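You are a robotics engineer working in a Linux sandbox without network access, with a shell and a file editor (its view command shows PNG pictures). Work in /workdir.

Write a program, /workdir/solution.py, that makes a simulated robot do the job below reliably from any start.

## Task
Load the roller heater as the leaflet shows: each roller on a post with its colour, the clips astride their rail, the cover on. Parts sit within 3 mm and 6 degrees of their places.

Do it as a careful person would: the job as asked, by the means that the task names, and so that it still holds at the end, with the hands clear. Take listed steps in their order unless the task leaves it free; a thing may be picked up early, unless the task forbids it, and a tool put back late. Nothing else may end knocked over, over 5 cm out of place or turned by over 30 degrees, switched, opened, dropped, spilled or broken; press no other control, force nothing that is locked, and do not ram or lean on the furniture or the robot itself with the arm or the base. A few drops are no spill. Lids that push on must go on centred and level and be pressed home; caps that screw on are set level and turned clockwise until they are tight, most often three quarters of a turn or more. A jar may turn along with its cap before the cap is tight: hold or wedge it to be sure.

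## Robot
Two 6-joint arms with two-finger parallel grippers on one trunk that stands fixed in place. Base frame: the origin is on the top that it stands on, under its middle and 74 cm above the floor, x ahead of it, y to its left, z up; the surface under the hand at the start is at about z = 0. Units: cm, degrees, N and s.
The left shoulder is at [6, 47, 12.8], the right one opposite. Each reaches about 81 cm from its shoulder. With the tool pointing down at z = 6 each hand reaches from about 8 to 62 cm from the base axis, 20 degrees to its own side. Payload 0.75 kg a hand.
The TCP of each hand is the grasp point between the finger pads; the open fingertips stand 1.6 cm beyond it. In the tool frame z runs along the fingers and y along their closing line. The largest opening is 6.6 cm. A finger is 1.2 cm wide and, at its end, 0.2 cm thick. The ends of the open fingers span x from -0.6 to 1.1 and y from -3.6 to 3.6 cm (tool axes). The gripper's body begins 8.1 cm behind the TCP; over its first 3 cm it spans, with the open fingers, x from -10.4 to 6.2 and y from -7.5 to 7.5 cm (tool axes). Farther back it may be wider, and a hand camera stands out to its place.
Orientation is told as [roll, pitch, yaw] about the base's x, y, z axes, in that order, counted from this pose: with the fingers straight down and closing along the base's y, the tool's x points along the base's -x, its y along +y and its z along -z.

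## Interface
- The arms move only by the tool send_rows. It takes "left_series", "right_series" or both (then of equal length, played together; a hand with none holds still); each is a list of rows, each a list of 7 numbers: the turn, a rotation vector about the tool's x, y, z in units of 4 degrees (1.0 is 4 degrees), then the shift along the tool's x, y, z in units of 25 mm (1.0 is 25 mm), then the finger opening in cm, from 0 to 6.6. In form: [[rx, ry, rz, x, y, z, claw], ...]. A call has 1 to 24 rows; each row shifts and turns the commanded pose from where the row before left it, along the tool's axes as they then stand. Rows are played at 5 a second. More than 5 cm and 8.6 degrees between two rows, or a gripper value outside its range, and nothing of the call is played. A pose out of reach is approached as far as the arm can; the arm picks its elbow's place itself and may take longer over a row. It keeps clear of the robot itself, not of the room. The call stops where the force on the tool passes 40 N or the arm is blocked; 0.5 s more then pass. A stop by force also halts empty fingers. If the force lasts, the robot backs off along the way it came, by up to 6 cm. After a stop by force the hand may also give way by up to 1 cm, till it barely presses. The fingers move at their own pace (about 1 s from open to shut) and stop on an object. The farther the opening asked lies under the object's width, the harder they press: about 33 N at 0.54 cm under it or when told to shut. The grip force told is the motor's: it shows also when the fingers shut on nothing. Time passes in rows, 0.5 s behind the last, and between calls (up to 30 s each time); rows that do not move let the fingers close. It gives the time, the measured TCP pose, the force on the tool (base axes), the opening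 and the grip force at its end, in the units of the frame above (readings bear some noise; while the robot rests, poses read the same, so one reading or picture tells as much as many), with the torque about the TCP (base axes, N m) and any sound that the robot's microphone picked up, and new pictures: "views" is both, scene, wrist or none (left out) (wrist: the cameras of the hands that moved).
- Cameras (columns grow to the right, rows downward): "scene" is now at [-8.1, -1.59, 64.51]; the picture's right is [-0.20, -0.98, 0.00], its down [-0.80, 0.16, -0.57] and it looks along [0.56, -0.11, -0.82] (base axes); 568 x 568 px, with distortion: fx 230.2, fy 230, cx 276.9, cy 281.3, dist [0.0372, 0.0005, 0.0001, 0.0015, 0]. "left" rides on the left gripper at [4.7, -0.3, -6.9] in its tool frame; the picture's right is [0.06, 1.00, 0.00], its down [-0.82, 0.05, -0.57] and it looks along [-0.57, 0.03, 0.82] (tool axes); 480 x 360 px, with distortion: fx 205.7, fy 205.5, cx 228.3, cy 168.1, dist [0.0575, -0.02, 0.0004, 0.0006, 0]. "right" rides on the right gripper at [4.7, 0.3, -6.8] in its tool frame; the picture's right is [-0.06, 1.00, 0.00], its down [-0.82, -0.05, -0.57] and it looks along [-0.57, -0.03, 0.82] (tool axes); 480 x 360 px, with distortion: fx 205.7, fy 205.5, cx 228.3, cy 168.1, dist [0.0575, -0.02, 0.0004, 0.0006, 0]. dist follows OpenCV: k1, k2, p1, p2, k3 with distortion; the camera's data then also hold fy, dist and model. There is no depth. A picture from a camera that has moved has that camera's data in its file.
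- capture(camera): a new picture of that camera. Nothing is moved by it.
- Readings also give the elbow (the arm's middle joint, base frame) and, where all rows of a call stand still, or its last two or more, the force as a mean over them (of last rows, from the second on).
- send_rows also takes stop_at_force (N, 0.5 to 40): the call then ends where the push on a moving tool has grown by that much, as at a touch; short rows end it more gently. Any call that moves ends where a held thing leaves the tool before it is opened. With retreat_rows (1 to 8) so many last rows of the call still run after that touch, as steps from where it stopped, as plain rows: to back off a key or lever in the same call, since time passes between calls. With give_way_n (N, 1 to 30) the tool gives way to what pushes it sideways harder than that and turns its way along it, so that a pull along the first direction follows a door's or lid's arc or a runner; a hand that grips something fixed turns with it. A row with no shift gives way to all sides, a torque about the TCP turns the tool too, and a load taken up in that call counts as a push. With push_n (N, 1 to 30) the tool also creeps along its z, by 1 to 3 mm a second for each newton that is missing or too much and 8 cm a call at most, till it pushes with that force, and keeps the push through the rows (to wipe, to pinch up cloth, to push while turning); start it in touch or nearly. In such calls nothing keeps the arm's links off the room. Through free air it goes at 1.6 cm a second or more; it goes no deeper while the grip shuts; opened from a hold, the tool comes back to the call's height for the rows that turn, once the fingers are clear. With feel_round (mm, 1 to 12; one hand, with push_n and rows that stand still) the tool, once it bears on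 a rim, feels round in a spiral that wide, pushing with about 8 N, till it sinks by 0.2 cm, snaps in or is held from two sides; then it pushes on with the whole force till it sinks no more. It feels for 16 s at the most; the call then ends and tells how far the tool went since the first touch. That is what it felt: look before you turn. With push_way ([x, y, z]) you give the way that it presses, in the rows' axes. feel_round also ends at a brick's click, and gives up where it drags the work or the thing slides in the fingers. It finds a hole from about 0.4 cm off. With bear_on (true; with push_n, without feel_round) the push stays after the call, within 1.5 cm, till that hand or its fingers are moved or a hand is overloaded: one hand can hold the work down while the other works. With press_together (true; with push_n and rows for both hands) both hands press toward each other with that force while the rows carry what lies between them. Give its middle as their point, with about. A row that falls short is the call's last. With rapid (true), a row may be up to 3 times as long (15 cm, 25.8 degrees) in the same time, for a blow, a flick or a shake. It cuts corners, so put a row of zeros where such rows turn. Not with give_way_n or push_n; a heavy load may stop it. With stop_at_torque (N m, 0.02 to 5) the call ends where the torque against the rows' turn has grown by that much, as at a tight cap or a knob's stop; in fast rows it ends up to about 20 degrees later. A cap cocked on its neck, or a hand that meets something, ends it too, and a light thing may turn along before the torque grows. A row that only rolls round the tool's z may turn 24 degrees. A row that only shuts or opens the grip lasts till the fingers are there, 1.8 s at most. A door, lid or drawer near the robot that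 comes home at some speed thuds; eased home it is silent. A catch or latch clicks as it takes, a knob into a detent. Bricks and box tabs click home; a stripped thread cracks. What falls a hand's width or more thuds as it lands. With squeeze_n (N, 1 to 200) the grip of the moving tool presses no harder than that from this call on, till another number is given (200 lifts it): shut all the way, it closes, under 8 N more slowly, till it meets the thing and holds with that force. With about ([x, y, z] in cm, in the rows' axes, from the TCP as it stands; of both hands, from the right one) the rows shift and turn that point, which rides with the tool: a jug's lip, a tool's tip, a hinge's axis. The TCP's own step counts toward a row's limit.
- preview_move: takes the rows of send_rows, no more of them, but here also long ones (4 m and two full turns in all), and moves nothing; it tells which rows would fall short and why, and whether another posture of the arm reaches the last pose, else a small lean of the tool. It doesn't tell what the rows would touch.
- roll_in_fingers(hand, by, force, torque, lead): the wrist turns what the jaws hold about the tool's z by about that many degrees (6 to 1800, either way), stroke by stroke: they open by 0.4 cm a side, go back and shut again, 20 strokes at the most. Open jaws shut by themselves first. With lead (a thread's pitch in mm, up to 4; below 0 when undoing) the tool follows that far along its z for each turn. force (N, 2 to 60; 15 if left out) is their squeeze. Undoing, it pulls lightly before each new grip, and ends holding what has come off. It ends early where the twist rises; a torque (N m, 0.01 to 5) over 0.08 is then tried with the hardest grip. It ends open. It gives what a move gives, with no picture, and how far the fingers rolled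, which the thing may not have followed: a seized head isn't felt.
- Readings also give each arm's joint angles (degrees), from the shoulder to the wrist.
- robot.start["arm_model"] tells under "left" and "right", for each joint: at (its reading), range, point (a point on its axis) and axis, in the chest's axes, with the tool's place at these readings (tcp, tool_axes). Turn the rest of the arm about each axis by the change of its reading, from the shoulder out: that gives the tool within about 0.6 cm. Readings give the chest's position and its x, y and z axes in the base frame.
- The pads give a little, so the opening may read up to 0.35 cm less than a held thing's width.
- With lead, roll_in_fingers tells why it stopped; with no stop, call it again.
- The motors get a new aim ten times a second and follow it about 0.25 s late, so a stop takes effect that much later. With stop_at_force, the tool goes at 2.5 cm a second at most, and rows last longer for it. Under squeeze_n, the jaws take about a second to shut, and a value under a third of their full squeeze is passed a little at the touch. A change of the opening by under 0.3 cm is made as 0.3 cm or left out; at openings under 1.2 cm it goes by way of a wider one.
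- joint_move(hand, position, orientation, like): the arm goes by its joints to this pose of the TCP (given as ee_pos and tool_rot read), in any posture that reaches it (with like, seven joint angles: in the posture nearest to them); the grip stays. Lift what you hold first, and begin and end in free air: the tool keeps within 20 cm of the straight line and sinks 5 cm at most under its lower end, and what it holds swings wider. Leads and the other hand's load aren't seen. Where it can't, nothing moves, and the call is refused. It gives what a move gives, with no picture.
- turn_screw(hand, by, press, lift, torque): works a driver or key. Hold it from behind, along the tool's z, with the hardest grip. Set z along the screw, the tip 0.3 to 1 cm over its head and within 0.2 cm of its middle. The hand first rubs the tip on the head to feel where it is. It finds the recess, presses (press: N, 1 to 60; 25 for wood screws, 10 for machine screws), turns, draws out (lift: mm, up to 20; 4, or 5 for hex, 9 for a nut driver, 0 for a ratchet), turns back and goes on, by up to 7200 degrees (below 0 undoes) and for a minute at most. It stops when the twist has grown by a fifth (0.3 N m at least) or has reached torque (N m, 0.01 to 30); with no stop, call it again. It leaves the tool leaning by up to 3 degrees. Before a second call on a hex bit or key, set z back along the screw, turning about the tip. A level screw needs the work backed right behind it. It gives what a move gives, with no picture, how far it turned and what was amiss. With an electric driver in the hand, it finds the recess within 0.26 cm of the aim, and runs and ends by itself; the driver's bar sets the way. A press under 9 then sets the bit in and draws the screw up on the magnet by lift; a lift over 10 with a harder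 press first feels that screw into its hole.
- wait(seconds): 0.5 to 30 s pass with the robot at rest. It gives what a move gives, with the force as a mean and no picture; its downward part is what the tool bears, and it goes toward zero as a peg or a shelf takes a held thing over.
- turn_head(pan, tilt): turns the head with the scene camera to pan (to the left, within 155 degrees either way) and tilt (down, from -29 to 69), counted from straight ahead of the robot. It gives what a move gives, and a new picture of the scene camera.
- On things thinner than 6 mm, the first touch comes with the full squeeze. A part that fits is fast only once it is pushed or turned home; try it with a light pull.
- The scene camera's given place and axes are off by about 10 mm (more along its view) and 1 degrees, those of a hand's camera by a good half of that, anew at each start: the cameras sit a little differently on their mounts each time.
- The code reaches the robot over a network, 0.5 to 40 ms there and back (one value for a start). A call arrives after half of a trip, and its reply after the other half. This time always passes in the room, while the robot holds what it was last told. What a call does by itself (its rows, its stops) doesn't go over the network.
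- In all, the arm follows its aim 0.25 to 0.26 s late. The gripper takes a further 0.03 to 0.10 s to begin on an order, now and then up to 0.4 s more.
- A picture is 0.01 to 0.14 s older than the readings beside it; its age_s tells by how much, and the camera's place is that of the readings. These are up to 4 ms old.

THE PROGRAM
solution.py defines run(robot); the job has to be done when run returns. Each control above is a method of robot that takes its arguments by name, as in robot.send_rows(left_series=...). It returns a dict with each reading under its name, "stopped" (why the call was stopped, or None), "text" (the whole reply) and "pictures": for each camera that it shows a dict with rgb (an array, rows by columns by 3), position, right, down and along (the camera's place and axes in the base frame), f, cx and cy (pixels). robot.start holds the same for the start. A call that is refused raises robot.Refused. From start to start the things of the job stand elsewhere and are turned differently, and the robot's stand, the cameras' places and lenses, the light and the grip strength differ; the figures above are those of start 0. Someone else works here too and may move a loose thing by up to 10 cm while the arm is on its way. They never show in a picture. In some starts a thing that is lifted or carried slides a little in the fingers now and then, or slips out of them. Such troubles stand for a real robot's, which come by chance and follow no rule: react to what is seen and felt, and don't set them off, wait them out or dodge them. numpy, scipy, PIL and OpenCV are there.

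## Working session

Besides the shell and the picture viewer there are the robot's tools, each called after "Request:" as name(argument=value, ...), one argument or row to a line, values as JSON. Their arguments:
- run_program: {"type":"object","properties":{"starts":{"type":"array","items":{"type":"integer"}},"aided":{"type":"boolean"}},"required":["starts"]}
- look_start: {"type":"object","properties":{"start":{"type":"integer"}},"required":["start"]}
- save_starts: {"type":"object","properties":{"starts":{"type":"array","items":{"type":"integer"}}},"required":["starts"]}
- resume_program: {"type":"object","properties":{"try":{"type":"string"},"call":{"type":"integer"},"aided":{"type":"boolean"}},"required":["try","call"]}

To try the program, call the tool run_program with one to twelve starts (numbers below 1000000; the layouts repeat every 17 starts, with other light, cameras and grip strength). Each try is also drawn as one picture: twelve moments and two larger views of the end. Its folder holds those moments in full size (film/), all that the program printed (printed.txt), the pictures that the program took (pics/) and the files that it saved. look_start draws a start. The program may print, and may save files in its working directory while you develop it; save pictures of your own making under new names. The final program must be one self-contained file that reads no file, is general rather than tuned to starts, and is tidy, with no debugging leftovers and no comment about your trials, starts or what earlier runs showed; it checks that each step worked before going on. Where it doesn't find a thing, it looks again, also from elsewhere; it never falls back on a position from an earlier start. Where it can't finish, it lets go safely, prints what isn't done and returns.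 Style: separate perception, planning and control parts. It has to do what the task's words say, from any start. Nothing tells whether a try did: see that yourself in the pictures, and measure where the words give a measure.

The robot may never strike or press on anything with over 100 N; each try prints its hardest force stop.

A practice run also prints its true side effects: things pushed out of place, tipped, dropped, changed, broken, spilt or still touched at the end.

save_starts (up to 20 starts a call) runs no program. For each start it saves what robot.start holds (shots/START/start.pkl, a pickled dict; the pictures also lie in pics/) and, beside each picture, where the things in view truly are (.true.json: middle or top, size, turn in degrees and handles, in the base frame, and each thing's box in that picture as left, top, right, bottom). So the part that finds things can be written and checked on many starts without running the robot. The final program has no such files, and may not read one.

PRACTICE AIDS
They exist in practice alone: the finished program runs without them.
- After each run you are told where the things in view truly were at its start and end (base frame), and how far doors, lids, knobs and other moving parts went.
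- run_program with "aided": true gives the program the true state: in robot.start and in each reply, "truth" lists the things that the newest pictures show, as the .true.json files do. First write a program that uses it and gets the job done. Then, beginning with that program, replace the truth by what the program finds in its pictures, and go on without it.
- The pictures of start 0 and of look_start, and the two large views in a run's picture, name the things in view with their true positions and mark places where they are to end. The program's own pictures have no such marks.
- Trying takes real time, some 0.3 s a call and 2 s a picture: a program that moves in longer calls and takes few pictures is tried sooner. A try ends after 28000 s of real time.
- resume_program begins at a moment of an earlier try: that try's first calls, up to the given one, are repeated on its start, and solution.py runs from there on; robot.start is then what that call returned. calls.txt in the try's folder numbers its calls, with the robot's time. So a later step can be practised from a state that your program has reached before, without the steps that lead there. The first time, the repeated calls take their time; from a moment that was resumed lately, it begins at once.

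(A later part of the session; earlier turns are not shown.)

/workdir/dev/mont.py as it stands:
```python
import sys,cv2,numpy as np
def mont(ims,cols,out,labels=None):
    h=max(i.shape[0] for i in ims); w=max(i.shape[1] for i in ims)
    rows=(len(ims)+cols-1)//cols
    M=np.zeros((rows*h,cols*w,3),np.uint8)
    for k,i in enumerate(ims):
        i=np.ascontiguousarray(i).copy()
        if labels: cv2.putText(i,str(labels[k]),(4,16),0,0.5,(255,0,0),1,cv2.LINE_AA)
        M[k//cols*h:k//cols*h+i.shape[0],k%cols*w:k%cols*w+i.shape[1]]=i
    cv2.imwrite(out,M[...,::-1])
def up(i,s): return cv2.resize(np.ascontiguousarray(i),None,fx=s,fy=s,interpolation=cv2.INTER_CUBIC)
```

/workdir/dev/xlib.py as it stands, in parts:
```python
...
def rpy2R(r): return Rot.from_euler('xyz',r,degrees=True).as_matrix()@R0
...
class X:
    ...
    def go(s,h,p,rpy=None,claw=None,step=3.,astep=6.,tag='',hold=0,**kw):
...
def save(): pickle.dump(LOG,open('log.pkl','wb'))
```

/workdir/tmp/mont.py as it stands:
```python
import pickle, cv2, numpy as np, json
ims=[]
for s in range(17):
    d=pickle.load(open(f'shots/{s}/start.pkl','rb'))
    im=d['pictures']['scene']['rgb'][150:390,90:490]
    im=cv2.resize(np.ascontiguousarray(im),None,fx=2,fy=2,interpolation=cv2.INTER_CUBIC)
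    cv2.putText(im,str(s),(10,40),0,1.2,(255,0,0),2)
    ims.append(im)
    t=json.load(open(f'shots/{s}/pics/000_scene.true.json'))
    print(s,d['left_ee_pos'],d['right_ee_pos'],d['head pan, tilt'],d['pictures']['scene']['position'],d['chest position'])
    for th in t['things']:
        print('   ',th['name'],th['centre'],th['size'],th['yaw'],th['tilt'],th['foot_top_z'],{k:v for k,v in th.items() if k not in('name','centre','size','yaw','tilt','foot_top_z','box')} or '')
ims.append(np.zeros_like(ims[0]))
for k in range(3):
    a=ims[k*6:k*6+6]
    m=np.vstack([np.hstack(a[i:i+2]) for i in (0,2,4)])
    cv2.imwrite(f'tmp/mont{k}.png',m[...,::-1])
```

View /workdir/tmp/a.png

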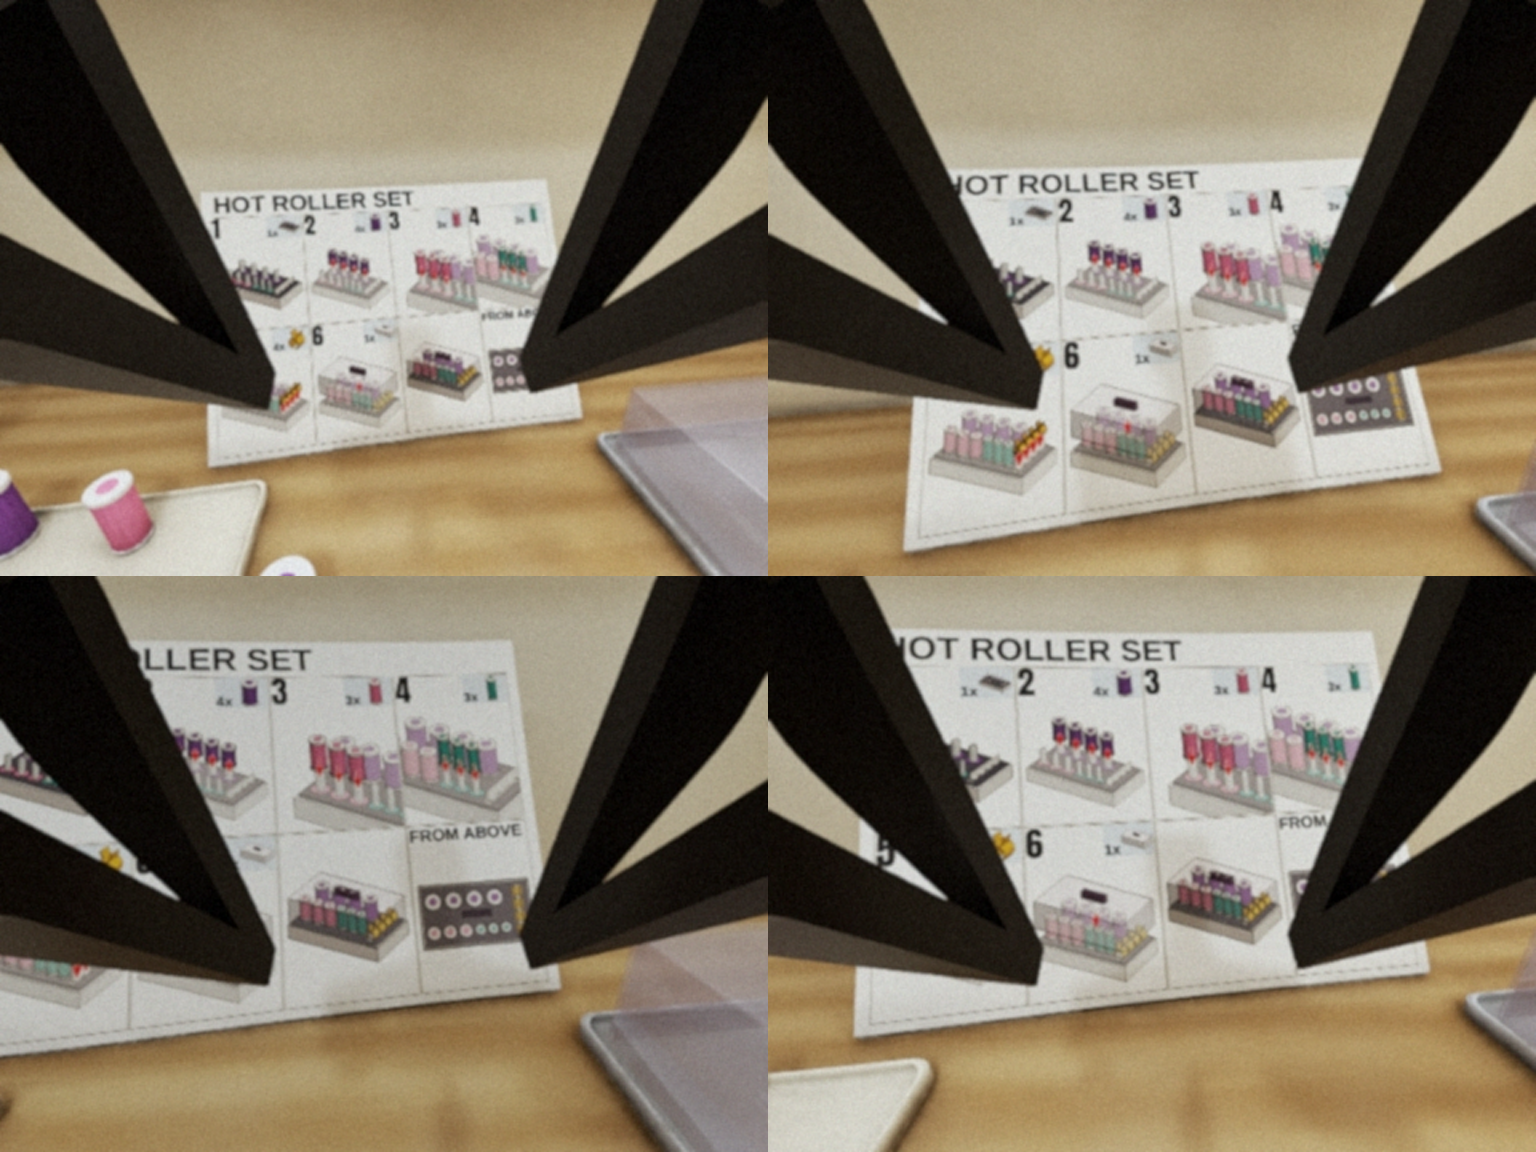

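View /workdir/tmp/b.png

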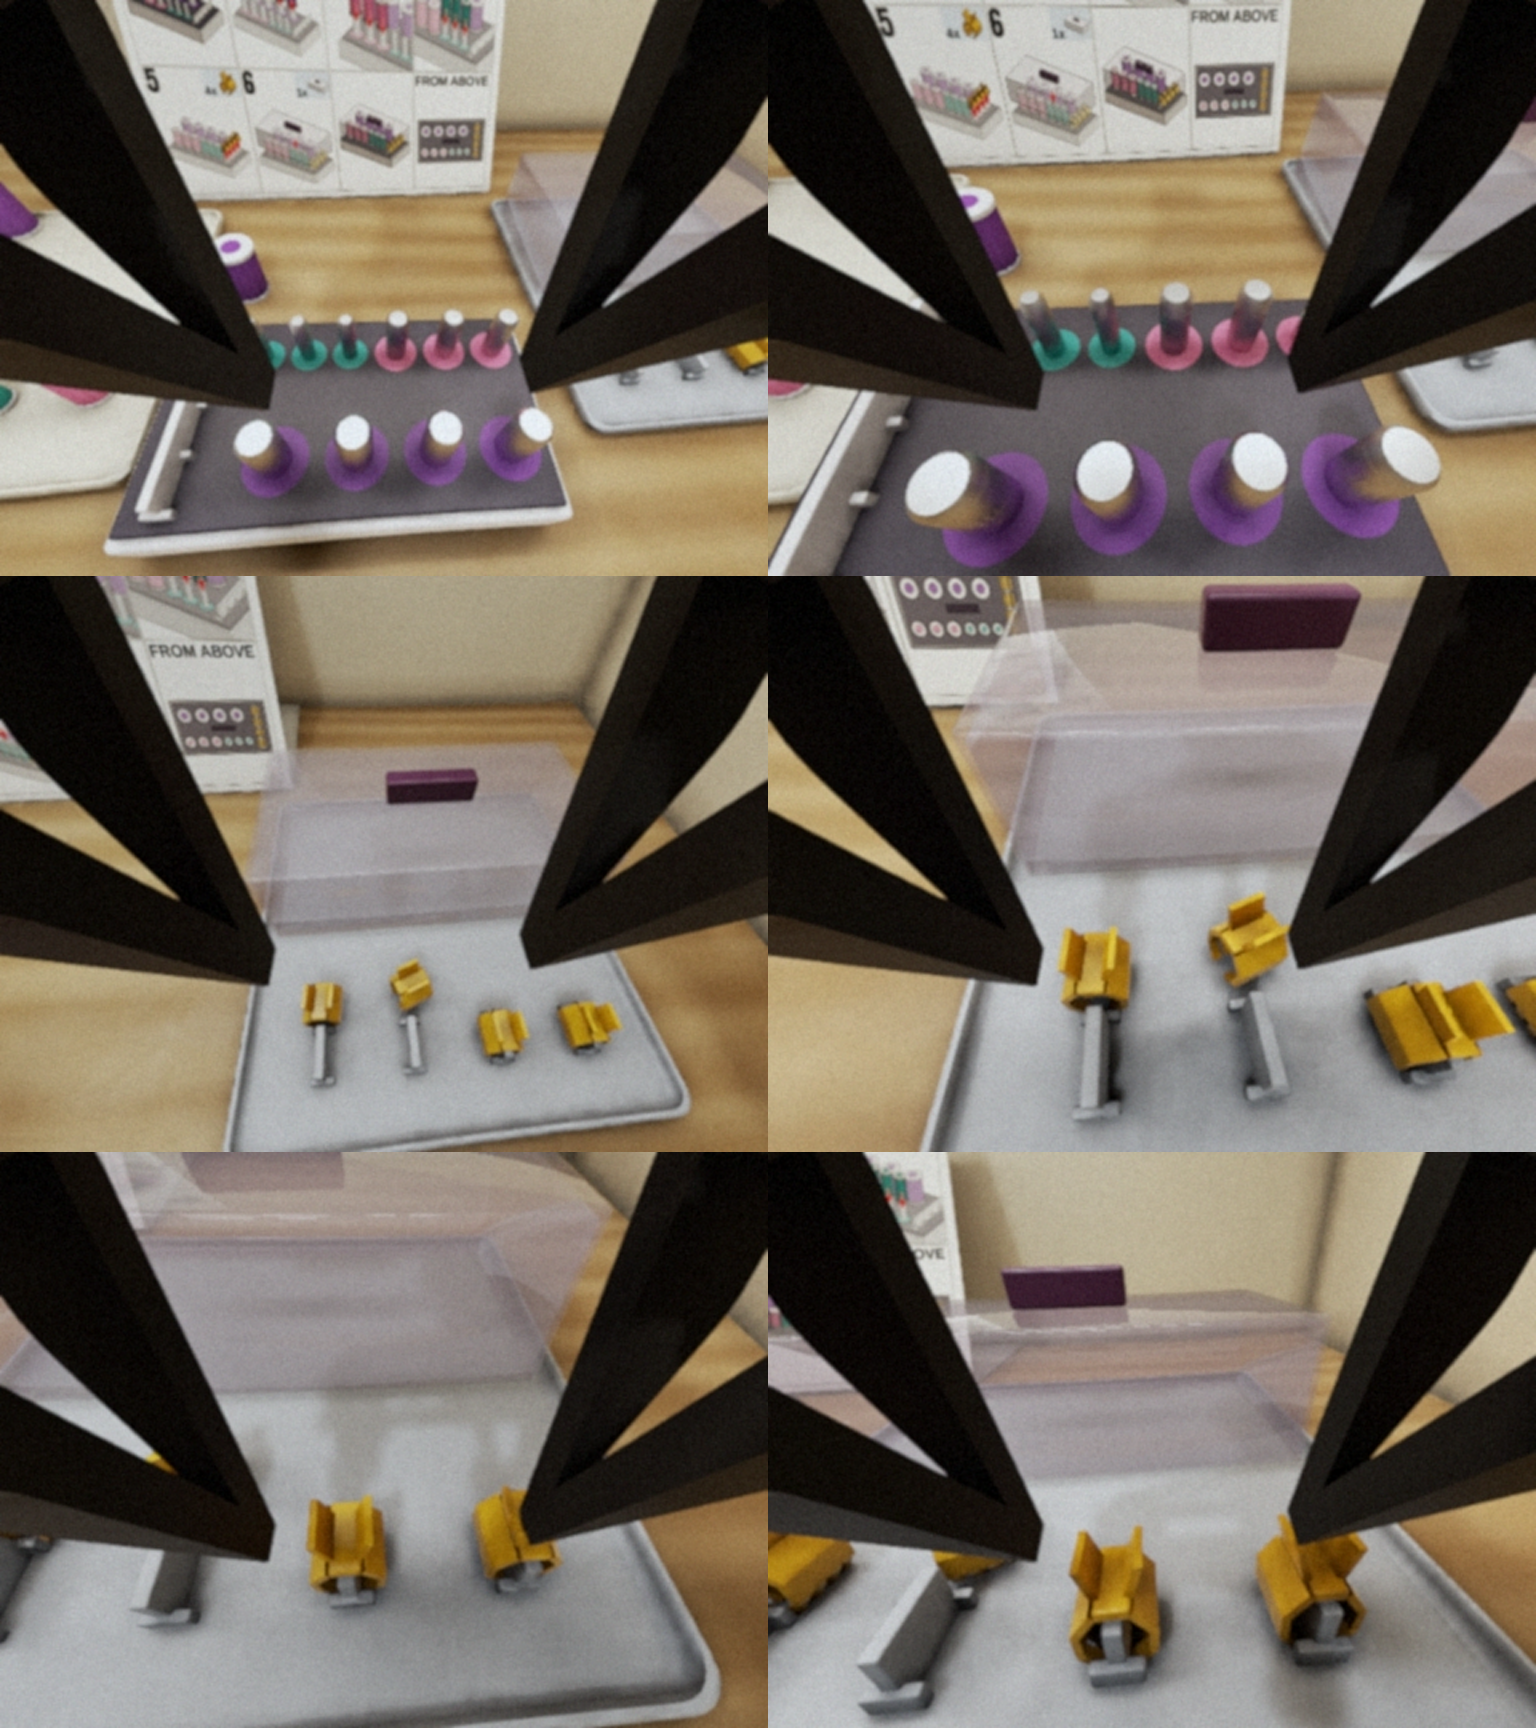

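```bash
cd /workdir; ls runs/003_start0/film; cat > tmp/k.py <<'E'
import pickle,numpy as np,cv2
np.set_printoptions(precision=3,suppress=True,linewidth=200)
from scipy.spatial.transform import Rotation as Rot
R0=np.diag([-1.,1.,-1.])
for s in range(17):
    d=pickle.load(open(f'shots/{s}/start.pkl','rb'))
    o=[]
    for h in('left','right'):
        p=d['pictures'][h]; g=cv2.cvtColor(p['rgb'],cv2.COLOR_RGB2GRAY).astype(np.float32)
        gx=np.hypot(cv2.Sobel(g,-1,1,0),cv2.Sobel(g,-1,0,1))/8
        noise=np.median(np.abs(g-cv2.GaussianBlur(g,(0,0),1.5))[g>80])
        m=d['arm_model'][h]; P=np.array(m['point']); T=np.array(m['tool_axes']).T
        Rc=np.array([p['right'],p['down'],p['along']]).T
        tc=T.T@(p['position']-np.array(d[h+'_ee_pos']))
        o.append(f"{h[0]} sharp {np.percentile(gx,99.7)/np.percentile(g,95):.3f} n {noise:.2f} f {p['f']} {p['cx']} {p['cy']} L {np.linalg.norm(P[3]-P[1]):.2f} {np.linalg.norm(P[5]-P[3]):.2f} {np.linalg.norm(m['tcp']-P[5]):.2f} {P[1]} cam {tc.round(2)} {(T.T@Rc)[:,2].round(3)}")
    print(s,o[0]);print('  ',o[1])
E
python3 tmp/k.py
```

```text
00_0s.png
01_4s.png
02_4s.png
03_10s.png
04_16s.png
05_22s.png
06_22s.png
07_28s.png
08_34s.png
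09_34s.png
10_34s.png
11_34s.png
0 l sharp 0.282 n 1.61 f 205.7 228.3 168.1 L 30.59 30.00 19.97 [ 6. 47.  0.] cam [ 4.54 -0.23 -6.82] [-0.574  0.035  0.818]
   r sharp 0.261 n 1.83 f 205.7 228.3 168.1 L 30.59 30.00 19.97 [  6. -47.   0.] cam [ 4.87  0.2  -6.93] [-0.573 -0.034  0.819]
1 l sharp 0.331 n 1.88 f 205.7 228.3 168.1 L 30.59 30.00 19.97 [ 6. 47.  0.] cam [ 4.54 -0.19 -6.84] [-0.575  0.033  0.818]
   r sharp 0.400 n 1.16 f 205.7 228.3 168.1 L 30.59 30.00 19.97 [  6. -47.   0.] cam [ 4.83  0.23 -6.92] [-0.575 -0.036  0.817]
2 l sharp 0.355 n 2.06 f 205.7 228.3 168.1 L 30.59 30.00 19.97 [ 6. 47.  0.] cam [ 4.81 -0.36 -6.83] [-0.574  0.036  0.818]
   r sharp 0.290 n 1.43 f 205.7 228.3 168.1 L 30.59 30.00 19.97 [  6. -47.   0.] cam [ 4.6   0.37 -6.93] [-0.574 -0.032  0.818]
3 l sharp 0.301 n 0.88 f 205.7 228.3 168.1 L 30.58 30.00 19.97 [ 6. 47.  0.] cam [ 4.78 -0.2  -6.83] [-0.575  0.035  0.818]
   r sharp 0.327 n 1.24 f 205.7 228.3 168.1 L 30.59 30.00 19.97 [  6. -47.   0.] cam [ 4.66  0.22 -6.91] [-0.575 -0.034  0.818]
4 l sharp 0.292 n 1.83 f 205.7 228.3 168.1 L 30.59 30.00 19.97 [ 6. 47.  0.] cam [ 4.82 -0.3  -6.84] [-0.573  0.036  0.819]
   r sharp 0.338 n 2.11 f 205.7 228.3 168.1 L 30.59 30.00 19.97 [  6. -47.   0.] cam [ 4.62  0.32 -6.92] [-0.574 -0.033  0.818]
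5 l sharp 0.300 n 1.13 f 205.7 228.3 168.1 L 30.59 30.00 19.97 [ 6. 47.  0.] cam [ 4.87 -0.19 -6.82] [-0.576  0.034  0.817]
   r sharp 0.294 n 1.39 f 205.7 228.3 168.1 L 30.59 29.99 19.98 [  6. -47.   0.] cam [ 4.62  0.21 -6.92] [-0.575 -0.034  0.817]
6 l sharp 0.327 n 2.12 f 205.7 228.3 168.1 L 30.59 30.00 19.97 [ 6. 47.  0.] cam [ 4.69 -0.4  -6.85] [-0.574  0.034  0.818]
   r sharp 0.256 n 1.17 f 205.7 228.3 168.1 L 30.59 30.00 19.97 [  6. -47.   0.] cam [ 4.71  0.39 -6.88] [-0.574 -0.035  0.818]
7 l sharp 0.308 n 1.45 f 205.7 228.3 168.1 L 30.58 30.00 19.98 [ 6. 47.  0.] cam [ 4.83 -0.26 -6.83] [-0.573  0.034  0.819]
   r sharp 0.314 n 1.51 f 205.7 228.3 168.1 L 30.59 30.00 19.97 [  6. -47.   0.] cam [ 4.63  0.26 -6.89] [-0.573 -0.035  0.819]
8 l sharp 0.307 n 1.08 f 205.7 228.3 168.1 L 30.59 29.99 19.98 [ 6. 47.  0.] cam [ 4.58 -0.3  -6.84] [-0.574  0.035  0.818]
   r sharp 0.418 n 2.24 f 205.7 228.3 168.1 L 30.59 30.00 19.98 [  6. -47.   0.] cam [ 4.82  0.3  -6.9 ] [-0.574 -0.034  0.818]
9 l sharp 0.394 n 1.03 f 205.7 228.3 168.1 L 30.59 30.00 19.97 [ 6. 47.  0.] cam [ 4.58 -0.35 -6.85] [-0.574  0.036  0.818]
   r sharp 0.253 n 1.01 f 205.7 228.3 168.1 L 30.59 30.00 19.98 [  6. -47.   0.] cam [ 4.77  0.35 -6.91] [-0.574 -0.033  0.818]
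10 l sharp 0.345 n 1.03 f 205.7 228.3 168.1 L 30.59 30.00 19.98 [ 6. 47.  0.] cam [ 4.53 -0.25 -6.76] [-0.575  0.034  0.817]
   r sharp 0.380 n 1.69 f 205.7 228.3 168.1 L 30.59 30.00 19.97 [  6. -47.   0.] cam [ 4.8   0.27 -6.92] [-0.575 -0.034  0.817]
11 l sharp 0.271 n 1.95 f 205.7 228.3 168.1 L 30.59 30.00 19.98 [ 6. 47.  0.] cam [ 4.83 -0.22 -6.84] [-0.574  0.036  0.818]
   r sharp 0.263 n 1.57 f 205.7 228.3 168.1 L 30.59 29.99 19.97 [  6. -47.   0.] cam [ 4.6   0.21 -6.92] [-0.574 -0.033  0.818]
12 l sharp 0.300 n 1.06 f 205.7 228.3 168.1 L 30.59 29.99 19.97 [ 6. 47.  0.] cam [ 4.69 -0.4  -6.83] [-0.576  0.035  0.817]
   r sharp 0.320 n 1.50 f 205.7 228.3 168.1 L 30.58 30.01 19.97 [  6. -47.   0.] cam [ 4.7   0.38 -6.9 ] [-0.575 -0.035  0.817]
13 l sharp 0.245 n 1.15 f 205.7 228.3 168.1 L 30.59 30.00 19.97 [ 6. 47.  0.] cam [ 4.61 -0.36 -6.82] [-0.574  0.032  0.818]
   r sharp 0.314 n 2.32 f 205.7 228.3 168.1 L 30.59 30.00 19.97 [  6. -47.   0.] cam [ 4.79  0.33 -6.89] [-0.574 -0.037  0.818]
14 l sharp 0.367 n 1.55 f 205.7 228.3 168.1 L 30.59 30.00 19.97 [ 6. 47.  0.] cam [ 4.8  -0.16 -6.8 ] [-0.575  0.035  0.817]
   r sharp 0.283 n 2.23 f 205.7 228.3 168.1 L 30.59 30.00 19.98 [  6. -47.   0.] cam [ 4.62  0.18 -6.91] [-0.575 -0.034  0.817]
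15 l sharp 0.257 n 1.38 f 205.7 228.3 168.1 L 30.59 30.00 19.97 [ 6. 47.  0.] cam [ 4.77 -0.11 -6.81] [-0.574  0.036  0.818]
   r sharp 0.399 n 1.10 f 205.7 228.3 168.1 L 30.58 30.01 19.98 [  6. -47.   0.] cam [ 4.63  0.16 -6.95] [-0.574 -0.033  0.818]
16 l sharp 0.379 n 1.00 f 205.7 228.3 168.1 L 30.59 30.00 19.98 [ 6. 47.  0.] cam [ 4.7  -0.39 -6.87] [-0.574  0.035  0.818]
   r sharp 0.313 n 1.88 f 205.7 228.3 168.1 L 30.59 30.00 19.97 [  6. -47.   0.] cam [ 4.71  0.37 -6.91] [-0.574 -0.034  0.818]
```

```bash
cd /workdir; cat > tmp/k.py <<'E'
import pickle,numpy as np,cv2,sys
sys.path.insert(0,'dev')
from xlib import *
np.set_printoptions(precision=3,suppress=True,linewidth=200)
L=pickle.load(open('runs/003_start0/log.pkl','rb'))
for t,c,d in L:
    h='right'
    if h in d.get('pictures',{}):
        p=d['pictures'][h]; T=rpy2R(d[h+'_tool_rot'])
        Rc=np.array([p['right'],p['down'],p['along']]).T
        print(t,(T.T@(p['position']-np.array(d[h+'_ee_pos']))).round(2),np.degrees(Rot.from_matrix(T.T@Rc).as_rotvec()).round(2),p['age_s'])
ims=[]
for s in range(17):
    d=pickle.load(open(f'shots/{s}/start.pkl','rb'))
    ims.append(d['pictures']['right']['rgb'][60:200,100:380])
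from mont import *
mont(ims[:16],4,'tmp/a.png',range(16))
print(cv2.imread('runs/003_start0/film/11_34s.png').shape)
E
python3 tmp/k.py
```

```text
start [ 4.87  0.2  -6.93] [-26.85 -28.44  90.21] 0.047
leaf [ 4.77  0.2  -7.  ] [-26.89 -28.45  90.26] 0.026
leaf [ 4.77  0.21 -6.96] [-26.9  -28.4   90.26] 0.049
leaf [ 4.76  0.21 -6.98] [-26.84 -28.43  90.29] 0.029
leaf [ 4.78  0.24 -6.98] [-26.79 -28.5   90.3 ] 0.045
leaf [ 4.73  0.2  -6.99] [-26.87 -28.42  90.3 ] 0.023
leaf [ 4.78  0.22 -6.99] [-26.84 -28.43  90.27] 0.025
leaf [ 4.77  0.24 -6.96] [-26.81 -28.51  90.3 ] 0.027
heater [ 4.84  0.25 -6.97] [-26.89 -28.45  90.25] 0.036
heater [ 4.83  0.24 -6.92] [-26.87 -28.46  90.24] 0.038
rail [ 4.84  0.24 -6.96] [-26.87 -28.45  90.28] 0.04
rail [ 4.74  0.41 -6.93] [-26.95 -28.46  90.22] 0.031
clip [ 4.84  0.21 -6.92] [-26.89 -28.42  90.23] 0.021
clip [ 4.83  0.24 -6.91] [-26.89 -28.41  90.33] 0.024
clip [ 4.85  0.22 -6.94] [-26.89 -28.42  90.33] 0.027
clip [ 4.79  0.21 -6.97] [-26.83 -28.49  90.21] 0.031
cover [ 4.79  0.22 -6.94] [-26.84 -28.48  90.24] 0.034
(400, 640, 3)
```

View /workdir/tmp/a.png

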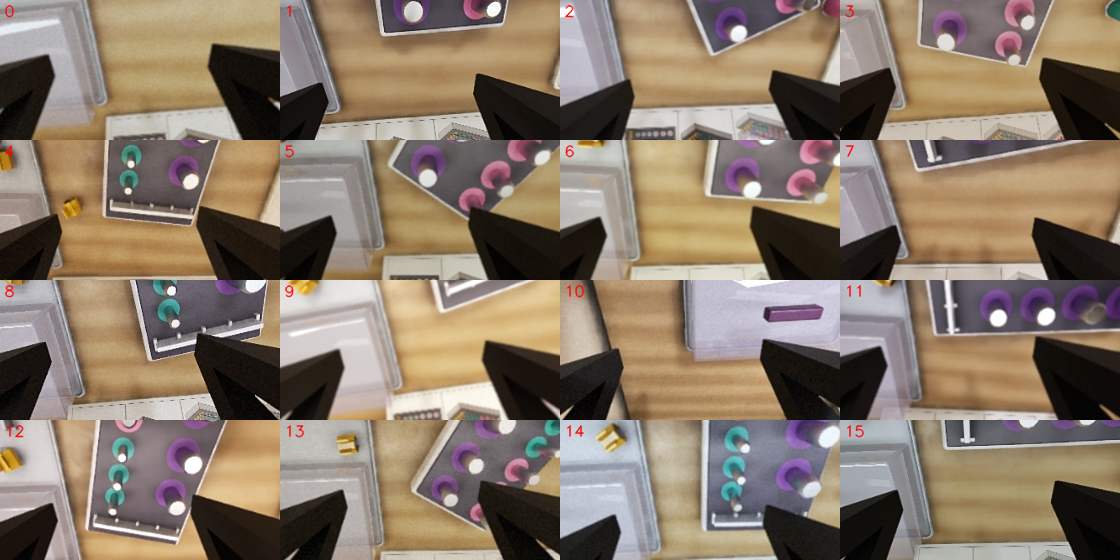

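```bash
cd /workdir; cat >> dev/xlib.py <<'E'
def Rx(a): return Rot.from_euler('x',a,degrees=True).as_matrix()
def Ry(a): return Rot.from_euler('y',a,degrees=True).as_matrix()
def Rz(a): return Rot.from_euler('z',a,degrees=True).as_matrix()
CT=np.array([[0,0,1.],[0,1,0],[-1,0,0]])
SH={'left':np.array([6,47,12.8]),'right':np.array([6,-47,12.8])}
SG={'left':np.array([-1,1,1,-1,1,-1.]),'right':np.ones(6)}
def qread(rep,h): return np.array(rep[h+'_joint angles'])[[0,1,3,4,5,6]]*SG[h]
def fk(h,q):
    A=Rz(q[0])@Ry(q[1]); e=SH[h]+A@[6,0,30.]
    B=A@Ry(q[2]-90); w=e+B@[30.,0,0]
    R=B@Rx(q[3])@Ry(q[4])@Rx(q[5])@CT
    return w+R[:,2]*19.97,R
def ik(h,p,R):
    w=np.array(p)-R[:,2]*19.97-SH[h]
    a1=np.degrees(np.arctan2(w[1],w[0])); r=np.hypot(w[0],w[1]); d=np.linalg.norm(w); L1=np.hypot(6,30);L2=30
    c=(d*d-L1*L1-L2*L2)/(2*L1*L2)
    if abs(c)>1: return None
    b=np.arccos(c); el=np.arctan2(w[2],r)+np.arctan2(L2*np.sin(b),L1+L2*np.cos(b))
    a2=78.69-np.degrees(el); a3=np.degrees(b)+11.31
    M=(Rz(a1)@Ry(a2+a3-90)).T@R@CT.T
    a4,a5,a6=Rot.from_matrix(M).as_euler('XYX',degrees=True)
    return np.array([a1,a2,a3,a4,a5,a6])
CAMT={'left':np.array([4.7,-.3,-6.85]),'right':np.array([4.7,.3,-6.85])}
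def camgo(x,h,c,pitch,yaw,**kw):
    R=rpy2R([0,-pitch,yaw]); p=np.array(c,float)-R@CAMT[h]
    q=ik(h,p,R)
    if q is None or q[2]<22 or q[2]>175 or q[4]>124: print('unreachable',c,pitch,yaw,q); return
    kw.setdefault('views','wrist')
    return x.go(h,p,R,hold=1,**kw)
E
cat dev/xlib.py > solution.py; cat >> solution.py <<'E'
def run(robot):
    x=X(robot); h='right'
    x.go('left',[15,35,28],[0,0,0],tag='park')
    camgo(x,h,[18,-5,30],-10,0,tag='H')
    camgo(x,h,[20,0,26],-10,0,tag='H')
    camgo(x,h,[25,-16,28],-10,90,tag='H')
    camgo(x,h,[29,-14,24],-10,90,tag='H')
    camgo(x,h,[38,-12,26],-10,140,tag='H')
    camgo(x,h,[28,-13,26],-10,60,tag='H')
    camgo(x,h,[20,-10,22],0,30,tag='H')
    camgo(x,h,[22,-11.5,20],-10,0,tag='H')
    camgo(x,h,[17,-12,17],10,0,tag='H')
    camgo(x,h,[12,-12,12],30,0,tag='H')
    camgo(x,h,[10,-12,8],40,0,tag='H')
    camgo(x,h,[10,-4,8],40,0,tag='H')
    camgo(x,h,[10,-13,12],30,0,tag='H',views=None)
    camgo(x,h,[22,-20,25],0,45,tag='H')
    camgo(x,h,[29,-22,25],0,90,tag='H',views=None)
    camgo(x,h,[29,-18,18],0,90,tag='H')
    camgo(x,h,[29,-22,14],15,90,tag='H')
    camgo(x,h,[22,-22,12],20,70,tag='H')
    camgo(x,h,[22,-22,25],0,0,tag='H',views=None)
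    camgo(x,h,[20,-24,15],0,0,tag='C')
    camgo(x,h,[21,-35.5,15],0,0,tag='C')
    camgo(x,h,[16,-35.5,25],0,0,tag='C',views=None)
    camgo(x,h,[28,-32,30],0,0,tag='V')
    camgo(x,h,[34,-32,26],0,0,tag='V')
    camgo(x,h,[36,-32,21],0,0,tag='V')
    camgo(x,h,[40,-42,26],0,70,tag='V')
    camgo(x,h,[43,-42,21],0,90,tag='V')
    save()
E
```

```text
(no output)
```

Request:
run_program(
  starts=[15],
)

```text
start 15: the program ran to its end; ended at 52 s after 28 calls; force stops 0; side effects: none; picture: runs/004_start15/film.png
truly, at the start (base frame, cm): roller heater middle [29.2, -0.3, 4.8], turned -91.0 degrees; large roller middle [47.0, 38.6, 3.7], turned 67.0 degrees; large roller middle [41.8, 13.5, 3.1], turned 60.0 degrees; large roller middle [32.8, 29.0, 3.7], turned -90.0 degrees; large roller middle [26.3, 36.5, 3.7], turned -90.0 degrees; medium roller middle [47.9, 31.4, 3.7], turned -173.0 degrees; medium roller middle [35.8, 37.0, 3.7], turned -90.0 degrees; medium roller middle [27.7, 28.4, 3.7], turned 161.0 degrees; small roller middle [47.1, 20.8, 3.7], turned -90.0 degrees; small roller middle [41.1, 34.3, 3.7], turned -129.0 degrees; small roller middle [24.7, 21.3, 3.7], turned 133.0 degrees; roller clip middle [23.4, -20.8, 2.5], turned 63.0 degrees; roller clip middle [30.9, -24.0, 2.5], turned -105.0 degrees; roller clip middle [26.8, -35.5, 2.5], turned -90.0 degrees; roller clip middle [26.8, -41.5, 2.5], turned -90.0 degrees; clear roller cover middle [43.4, -32.5, 5.7], turned -90.0 degrees
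truly, at the end (base frame, cm): roller heater middle [29.2, -0.3, 4.8], turned -91.0 degrees; large roller middle [47.0, 38.6, 3.7], turned 67.0 degrees; large roller middle [41.8, 13.5, 3.1], turned 60.0 degrees; large roller middle [32.8, 29.0, 3.7], turned -90.0 degrees; large roller middle [26.3, 36.5, 3.7], turned -90.0 degrees; medium roller middle [47.9, 31.4, 3.7], turned -173.0 degrees; medium roller middle [35.8, 37.0, 3.7], turned -90.0 degrees; medium roller middle [27.7, 28.4, 3.7], turned 161.0 degrees; small roller middle [47.1, 20.8, 3.7], turned -90.0 degrees; small roller middle [41.1, 34.3, 3.7], turned -129.0 degrees; small roller middle [24.7, 21.3, 3.7], turned 133.0 degrees; roller clip middle [23.4, -20.8, 2.5], turned 63.0 degrees; roller clip middle [30.9, -24.0, 2.5], turned -105.0 degrees; roller clip middle [26.8, -35.5, 2.5], turned -90.0 degrees; roller clip middle [26.8, -41.5, 2.5], turned -90.0 degrees; clear roller cover middle [43.4, -32.5, 5.7], turned -90.0 degrees
  0.] err [ 0.02  0.03 -0.47] [-0.6 -0.9 -0.3] F [-1.0, 14.2, -1.9] w 6.6 0.0 q [87.9, 6.3, 0.0, 118.0, -36.0, 60.7, 107.3]
H right t 29.3 cmd [ 25.54 -16.89  18.15] [ 0.  0. 45.] err [-0.17 -0.24  0.26] [ 0.4 -0.4 -0.3] F [-7.0, -10.7, -6.2] w 6.6 0.0 q [57.2, -0.4, 0.0, 99.0, -0.2, 80.9, 12.4]
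H right t 31.6 cmd [ 29.3  -17.3   18.15] [ 0.  0. 90.] err [-0.24 -0.19  0.27] [ 0.5 -0.3 -0.3] F [-8.7, -10.3, -5.5] w 6.6 0.0 q [52.0, 3.0, 0.0, 94.8, 0.0, 81.7, -37.8]
H right t 32.9 cmd [ 29.3  -13.3   11.15] [ 0.  0. 90.] err [-0.01  0.01  0.88] [ 0.8 -0.5 -0.2] F [1.7, 1.7, 6.1] w 6.6 0.0 q [55.4, 11.9, 0.0, 95.4, 0.0, 71.8, -34.4]
H right t 34.3 cmd [ 29.3  -15.69   8.6 ] [  0. -15.  90.] err [-0.12  0.04 -0.56] [-0.6  0.7  0.1] F [9.2, 10.3, -0.4] w 6.6 0.0 q [48.4, 6.1, 0.0, 113.1, 12.9, 51.1, -48.8]
H right t 35.8 cmd [ 24.59 -15.75   7.17] [ -0. -20.  70.] err [ 0.2  -0.1  -0.47] [-0.5  0.6 -0.2] F [9.1, 10.3, -1.4] w 6.6 0.1 q [56.3, -0.9, 0.0, 126.2, 8.2, 36.2, -19.3]
H right t 39.1 cmd [ 26.7  -22.3   18.15] [0. 0. 0.] err [-0.11 -0.15 -0.56] [-0.4  0.3  0.3] F [-1.0, -2.3, -7.2] w 6.6 0.1 q [50.0, -6.0, 0.0, 107.0, 0.0, 79.6, 49.7]
C right t 40.6 cmd [ 24.7  -24.3    8.15] [0. 0. 0.] err [0.27 0.17 0.71] [ 1.  -0.9  0. ] F [1.8, 1.0, 6.4] w 6.6 0.0 q [50.3, -5.7, 0.0, 124.4, 0.0, 60.0, 50.3]
C right t 42.1 cmd [ 25.7  -35.8    8.15] [0. 0. 0.] err [-0.11  0.16 -0.23] [ 0.4  0.1 -0.1] F [10.1, 6.9, -0.7] w 6.6 0.1 q [29.8, -17.1, 0.0, 137.9, 0.5, 59.2, 29.5]
C right t 43.7 cmd [ 20.7  -35.8   18.15] [0. 0. 0.] err [-0.21 -0.15 -0.66] [ 0.1  0.6 -0.1] F [2.5, 0.3, -8.9] w 6.6 0.0 q [36.9, -33.1, 0.0, 130.3, 0.5, 83.3, 36.8]
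V right t 45.4 cmd [ 32.7  -32.3   23.15] [0. 0. 0.] err [-0.45 -0.17 -0.03] [ 0.8 -0.4 -0.1] F [-9.4, -4.4, -7.6] w 6.6 0.0 q [28.6, -11.7, 0.0, 102.3, 0.5, 88.8, 28.6]
V right t 46.7 cmd [ 38.7  -32.3   19.15] [0. 0. 0.] err [-0.56 -0.3   0.08] [ 0.5  0.2 -0.1] F [-11.0, -4.3, -4.4] w 6.6 0.1 q [23.8, -1.0, 0.0, 98.1, 0.6, 82.9, 23.8]
V right t 47.9 cmd [ 40.7  -32.3   14.15] [0. 0. 0.] err [-0.03  0.06  0.65] [ 0.9 -0.8 -0.1] F [2.0, 1.4, 6.1] w 6.6 0.0 q [22.7, 4.5, 0.0, 100.0, 0.6, 74.6, 22.6]
V right t 51.0 cmd [ 41.89 -37.69  19.15] [ 0.  0. 70.] err [-0.25 -0.11 -1.16] [ 0.4  1.8 -0.3] F [-0.1, 2.3, -9.1] w 6.6 0.0 q [14.1, 3.4, 0.0, 95.2, 0.8, 83.1, -55.8]
V right t 52.5 cmd [ 43.3  -37.3   14.15] [ 0.  0. 90.] err [-0.08 -0.11  0.54] [ 1.  -0.4 -0.7] F [3.4, -0.1, 5.9] w 6.6 0.1 q [14.0, 6.2, 0.0, 98.0, 0.8, 75.2, -75.5]
```

```bash
cd /workdir; python3 -c "
import pickle,sys; sys.path.insert(0,'dev')
from mont import *
L=pickle.load(open('runs/004_start15/log.pkl','rb'))
P=[(i,r['pictures']['right']['rgb'][::-1,::-1]) for i,(t,c,r) in enumerate(L) if i and 'right' in r.get('pictures',{})]
mont([p for t,p in P[:16]],4,'tmp/a.png',[t for t,p in P])
mont([p for t,p in P[16:]],4,'tmp/b.png',[t for t,p in P[16:]])
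"
```

```text
(no output)
```

View /workdir/tmp/a.png

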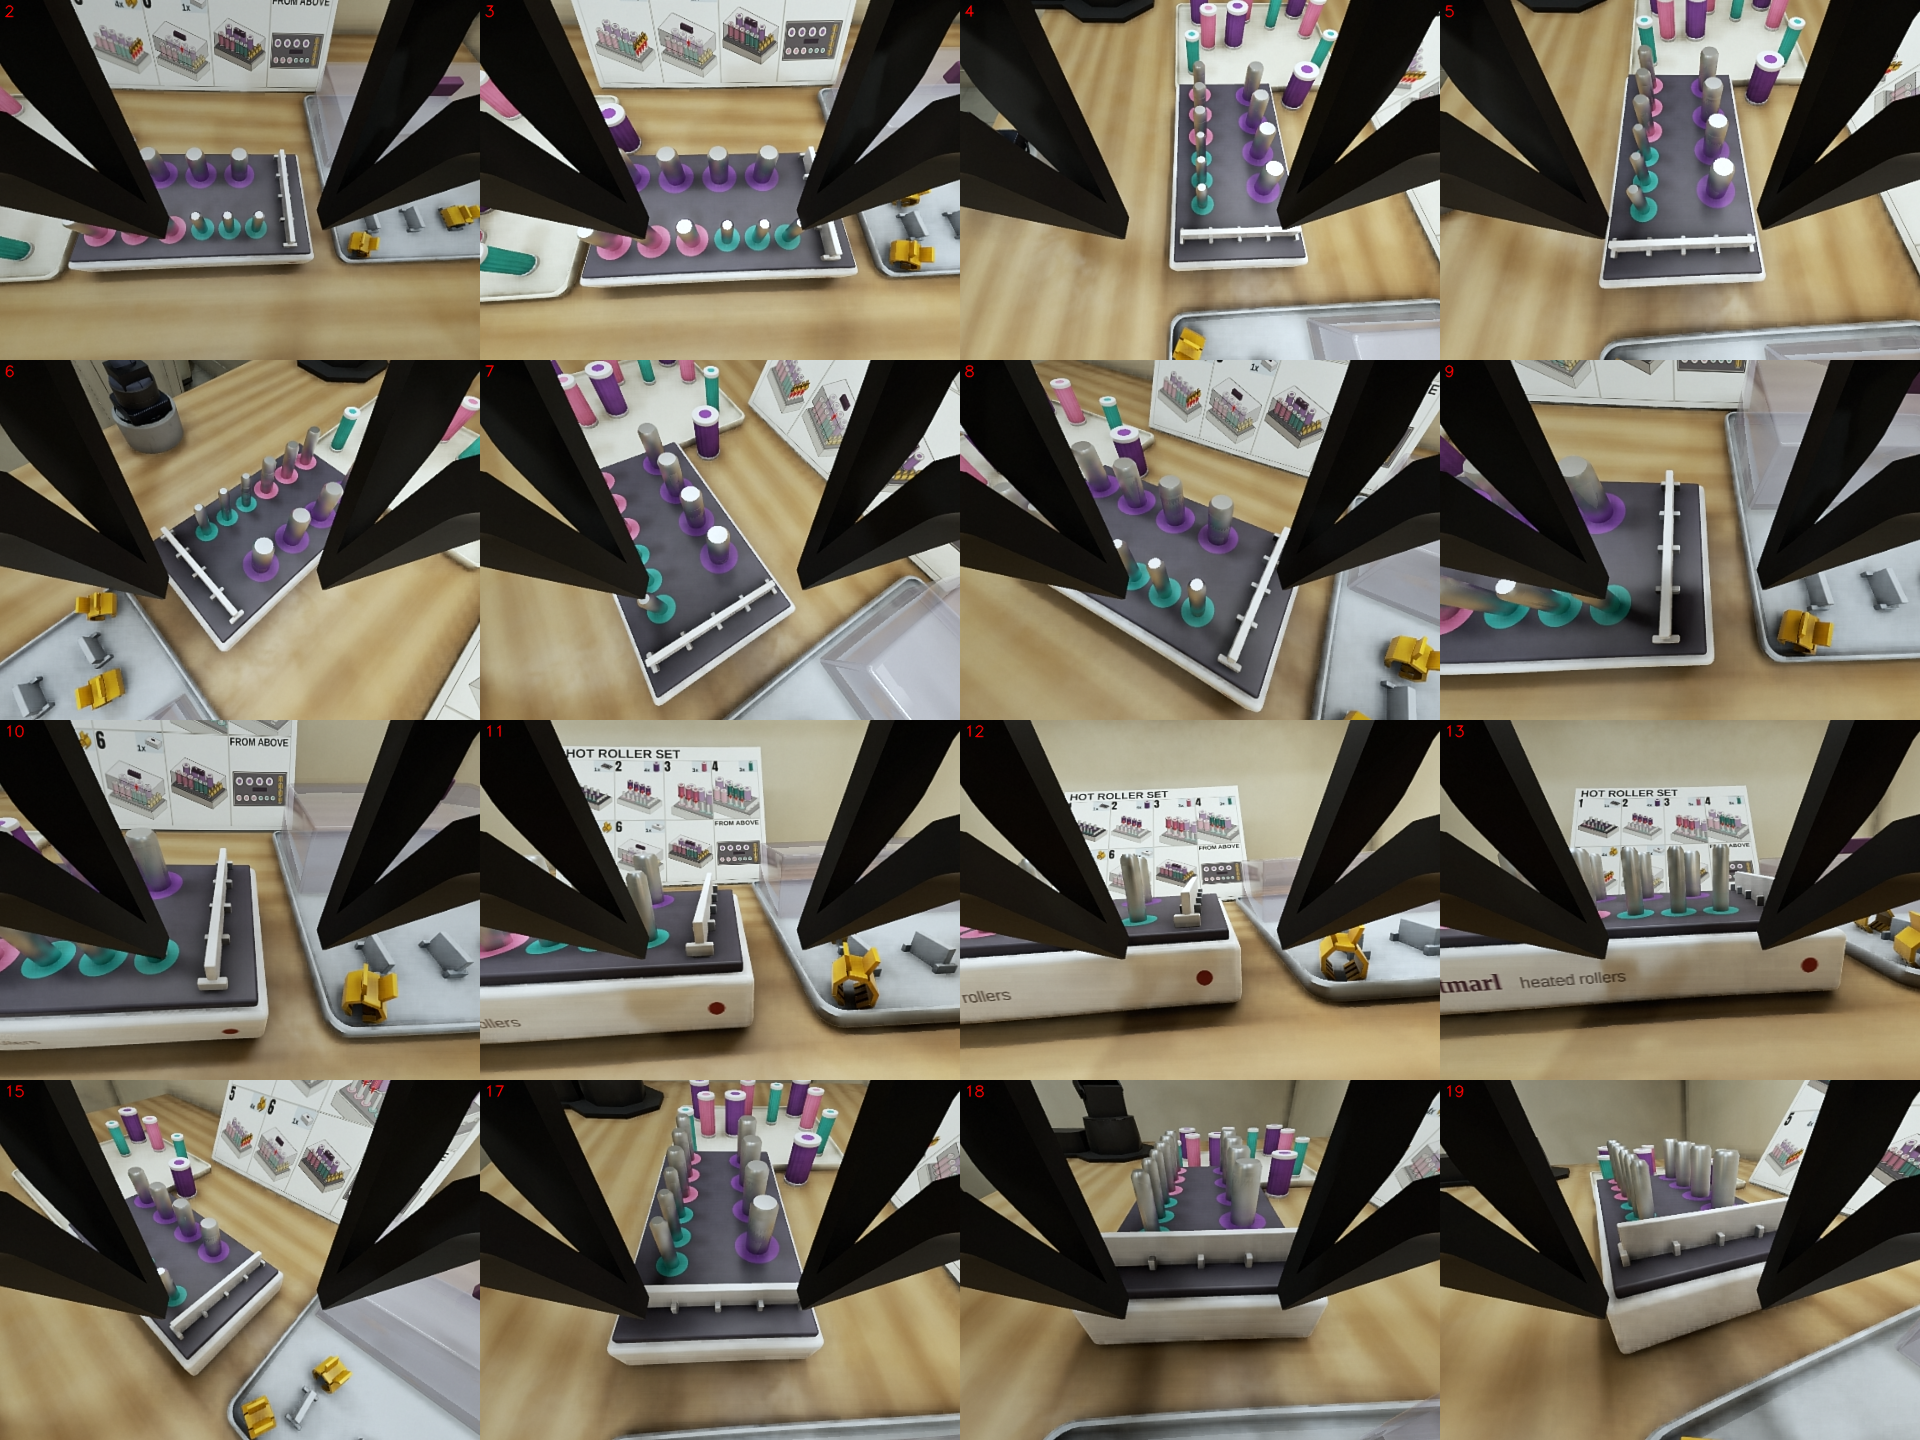

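View /workdir/tmp/b.png

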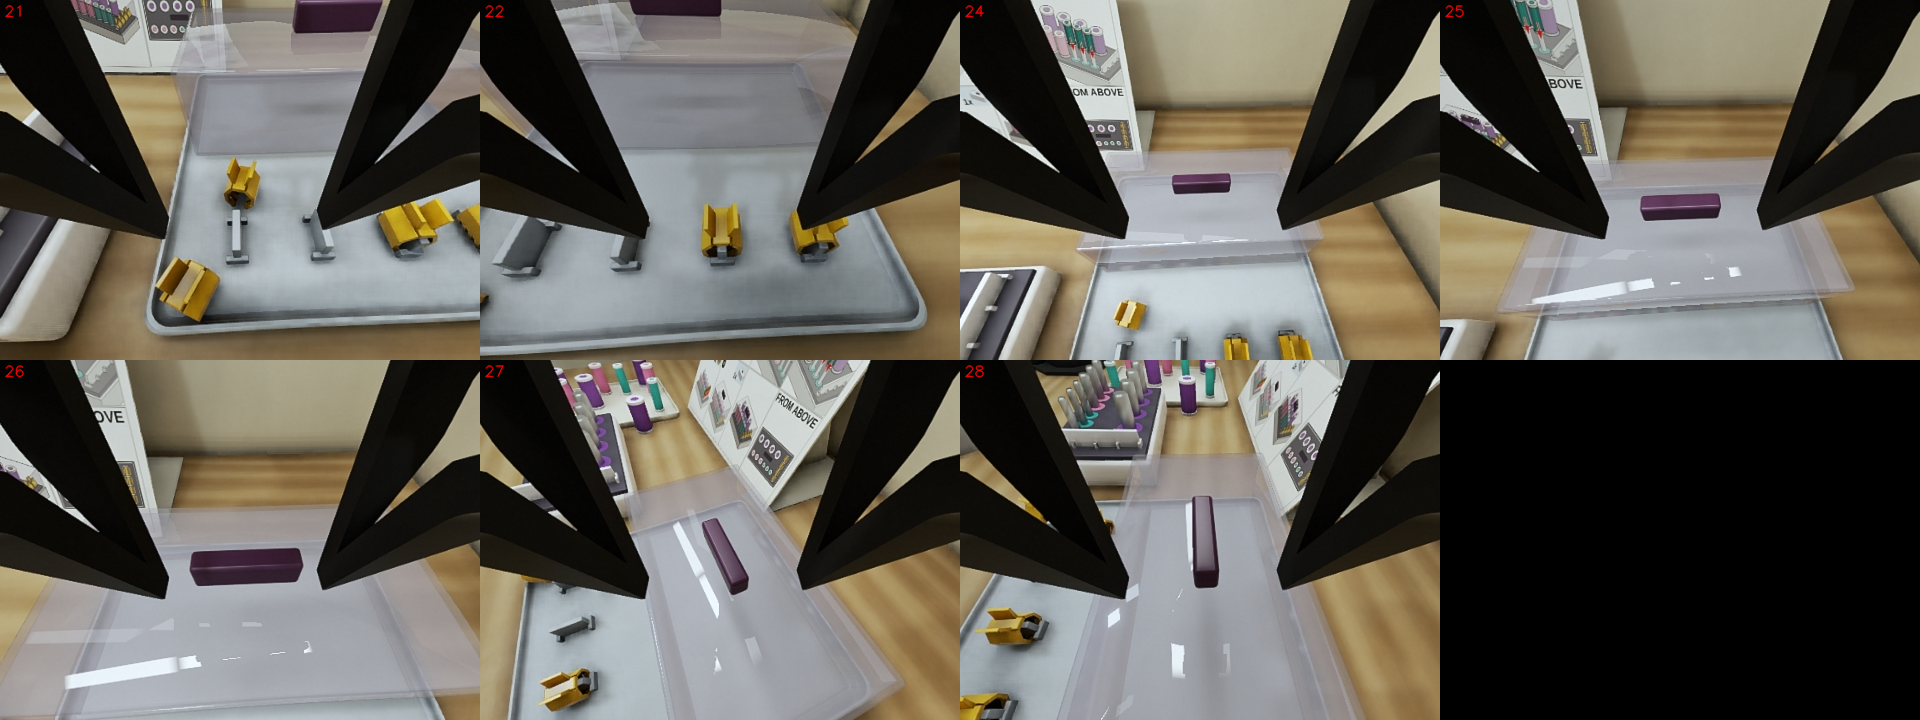

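```bash
cd /workdir; cat > dev/cam.py <<'E'
import numpy as np, cv2, pickle
from scipy.spatial.transform import Rotation as Rot
np.set_printoptions(precision=3,suppress=True,linewidth=200)
def T_(R,t):
    T=np.eye(4);T[:3,:3]=R;T[:3,3]=t;return T
def camT(p): 
    R=np.array([p['right'],p['down'],p['along']]).T; u,s,v=np.linalg.svd(R); return T_(u@v,p['position'])
def proj(p,Pc):
    x=Pc[...,0]/Pc[...,2];y=Pc[...,1]/Pc[...,2];k1,k2,p1,p2,k3=p['dist'];r=x*x+y*y;f=1+r*(k1+r*(k2+r*k3))
    return np.stack([p['f']*(x*f+2*p1*x*y+p2*(r+2*x*x))+p['cx'],p['fy']*(y*f+p1*(r+2*y*y)+2*p2*x*y)+p['cy']],-1)
def ap(T,P): return np.asarray(P,float)@T[:3,:3].T+T[:3,3]
def Tyaw(x,y,yaw,z=0): return T_(Rot.from_euler('z',yaw,degrees=True).as_matrix(),[x,y,z])
def rectify(p,Tco,z,xr,yr,res):
    xs=np.arange(xr[0],xr[1],res);ys=np.arange(yr[1],yr[0],-res);X,Y=np.meshgrid(xs,ys)
    uv=proj(p,ap(Tco,np.stack([X,Y,np.full_like(X,z)],-1))).astype(np.float32)
    return cv2.remap(p['rgb'],uv[...,0],uv[...,1],cv2.INTER_CUBIC)
E
cat > tmp/k.py <<'E'
import sys; sys.path.insert(0,'dev')
from cam import *; from mont import *
L=pickle.load(open('runs/004_start15/log.pkl','rb'))
H=Tyaw(29.2,-.3,-91)
ims=[]
for i in (2,4,5,6):
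    p=L[i][2]['pictures']['right']
    im=rectify(p,np.linalg.inv(camT(p))@H,4.6,(-18,18),(-11,11),.05).copy()
    for x in range(-15,16,5): cv2.line(im,(int((x+18)/.05),0),(int((x+18)/.05),1000),(0,255,0),1)
    for y in range(-10,11,5): cv2.line(im,(0,int((11-y)/.05)),(1000,int((11-y)/.05)),(0,255,0),1)
    ims.append(im)
mont(ims,2,'tmp/a.png')
E
python3 tmp/k.py
```

```text
(no output)
```

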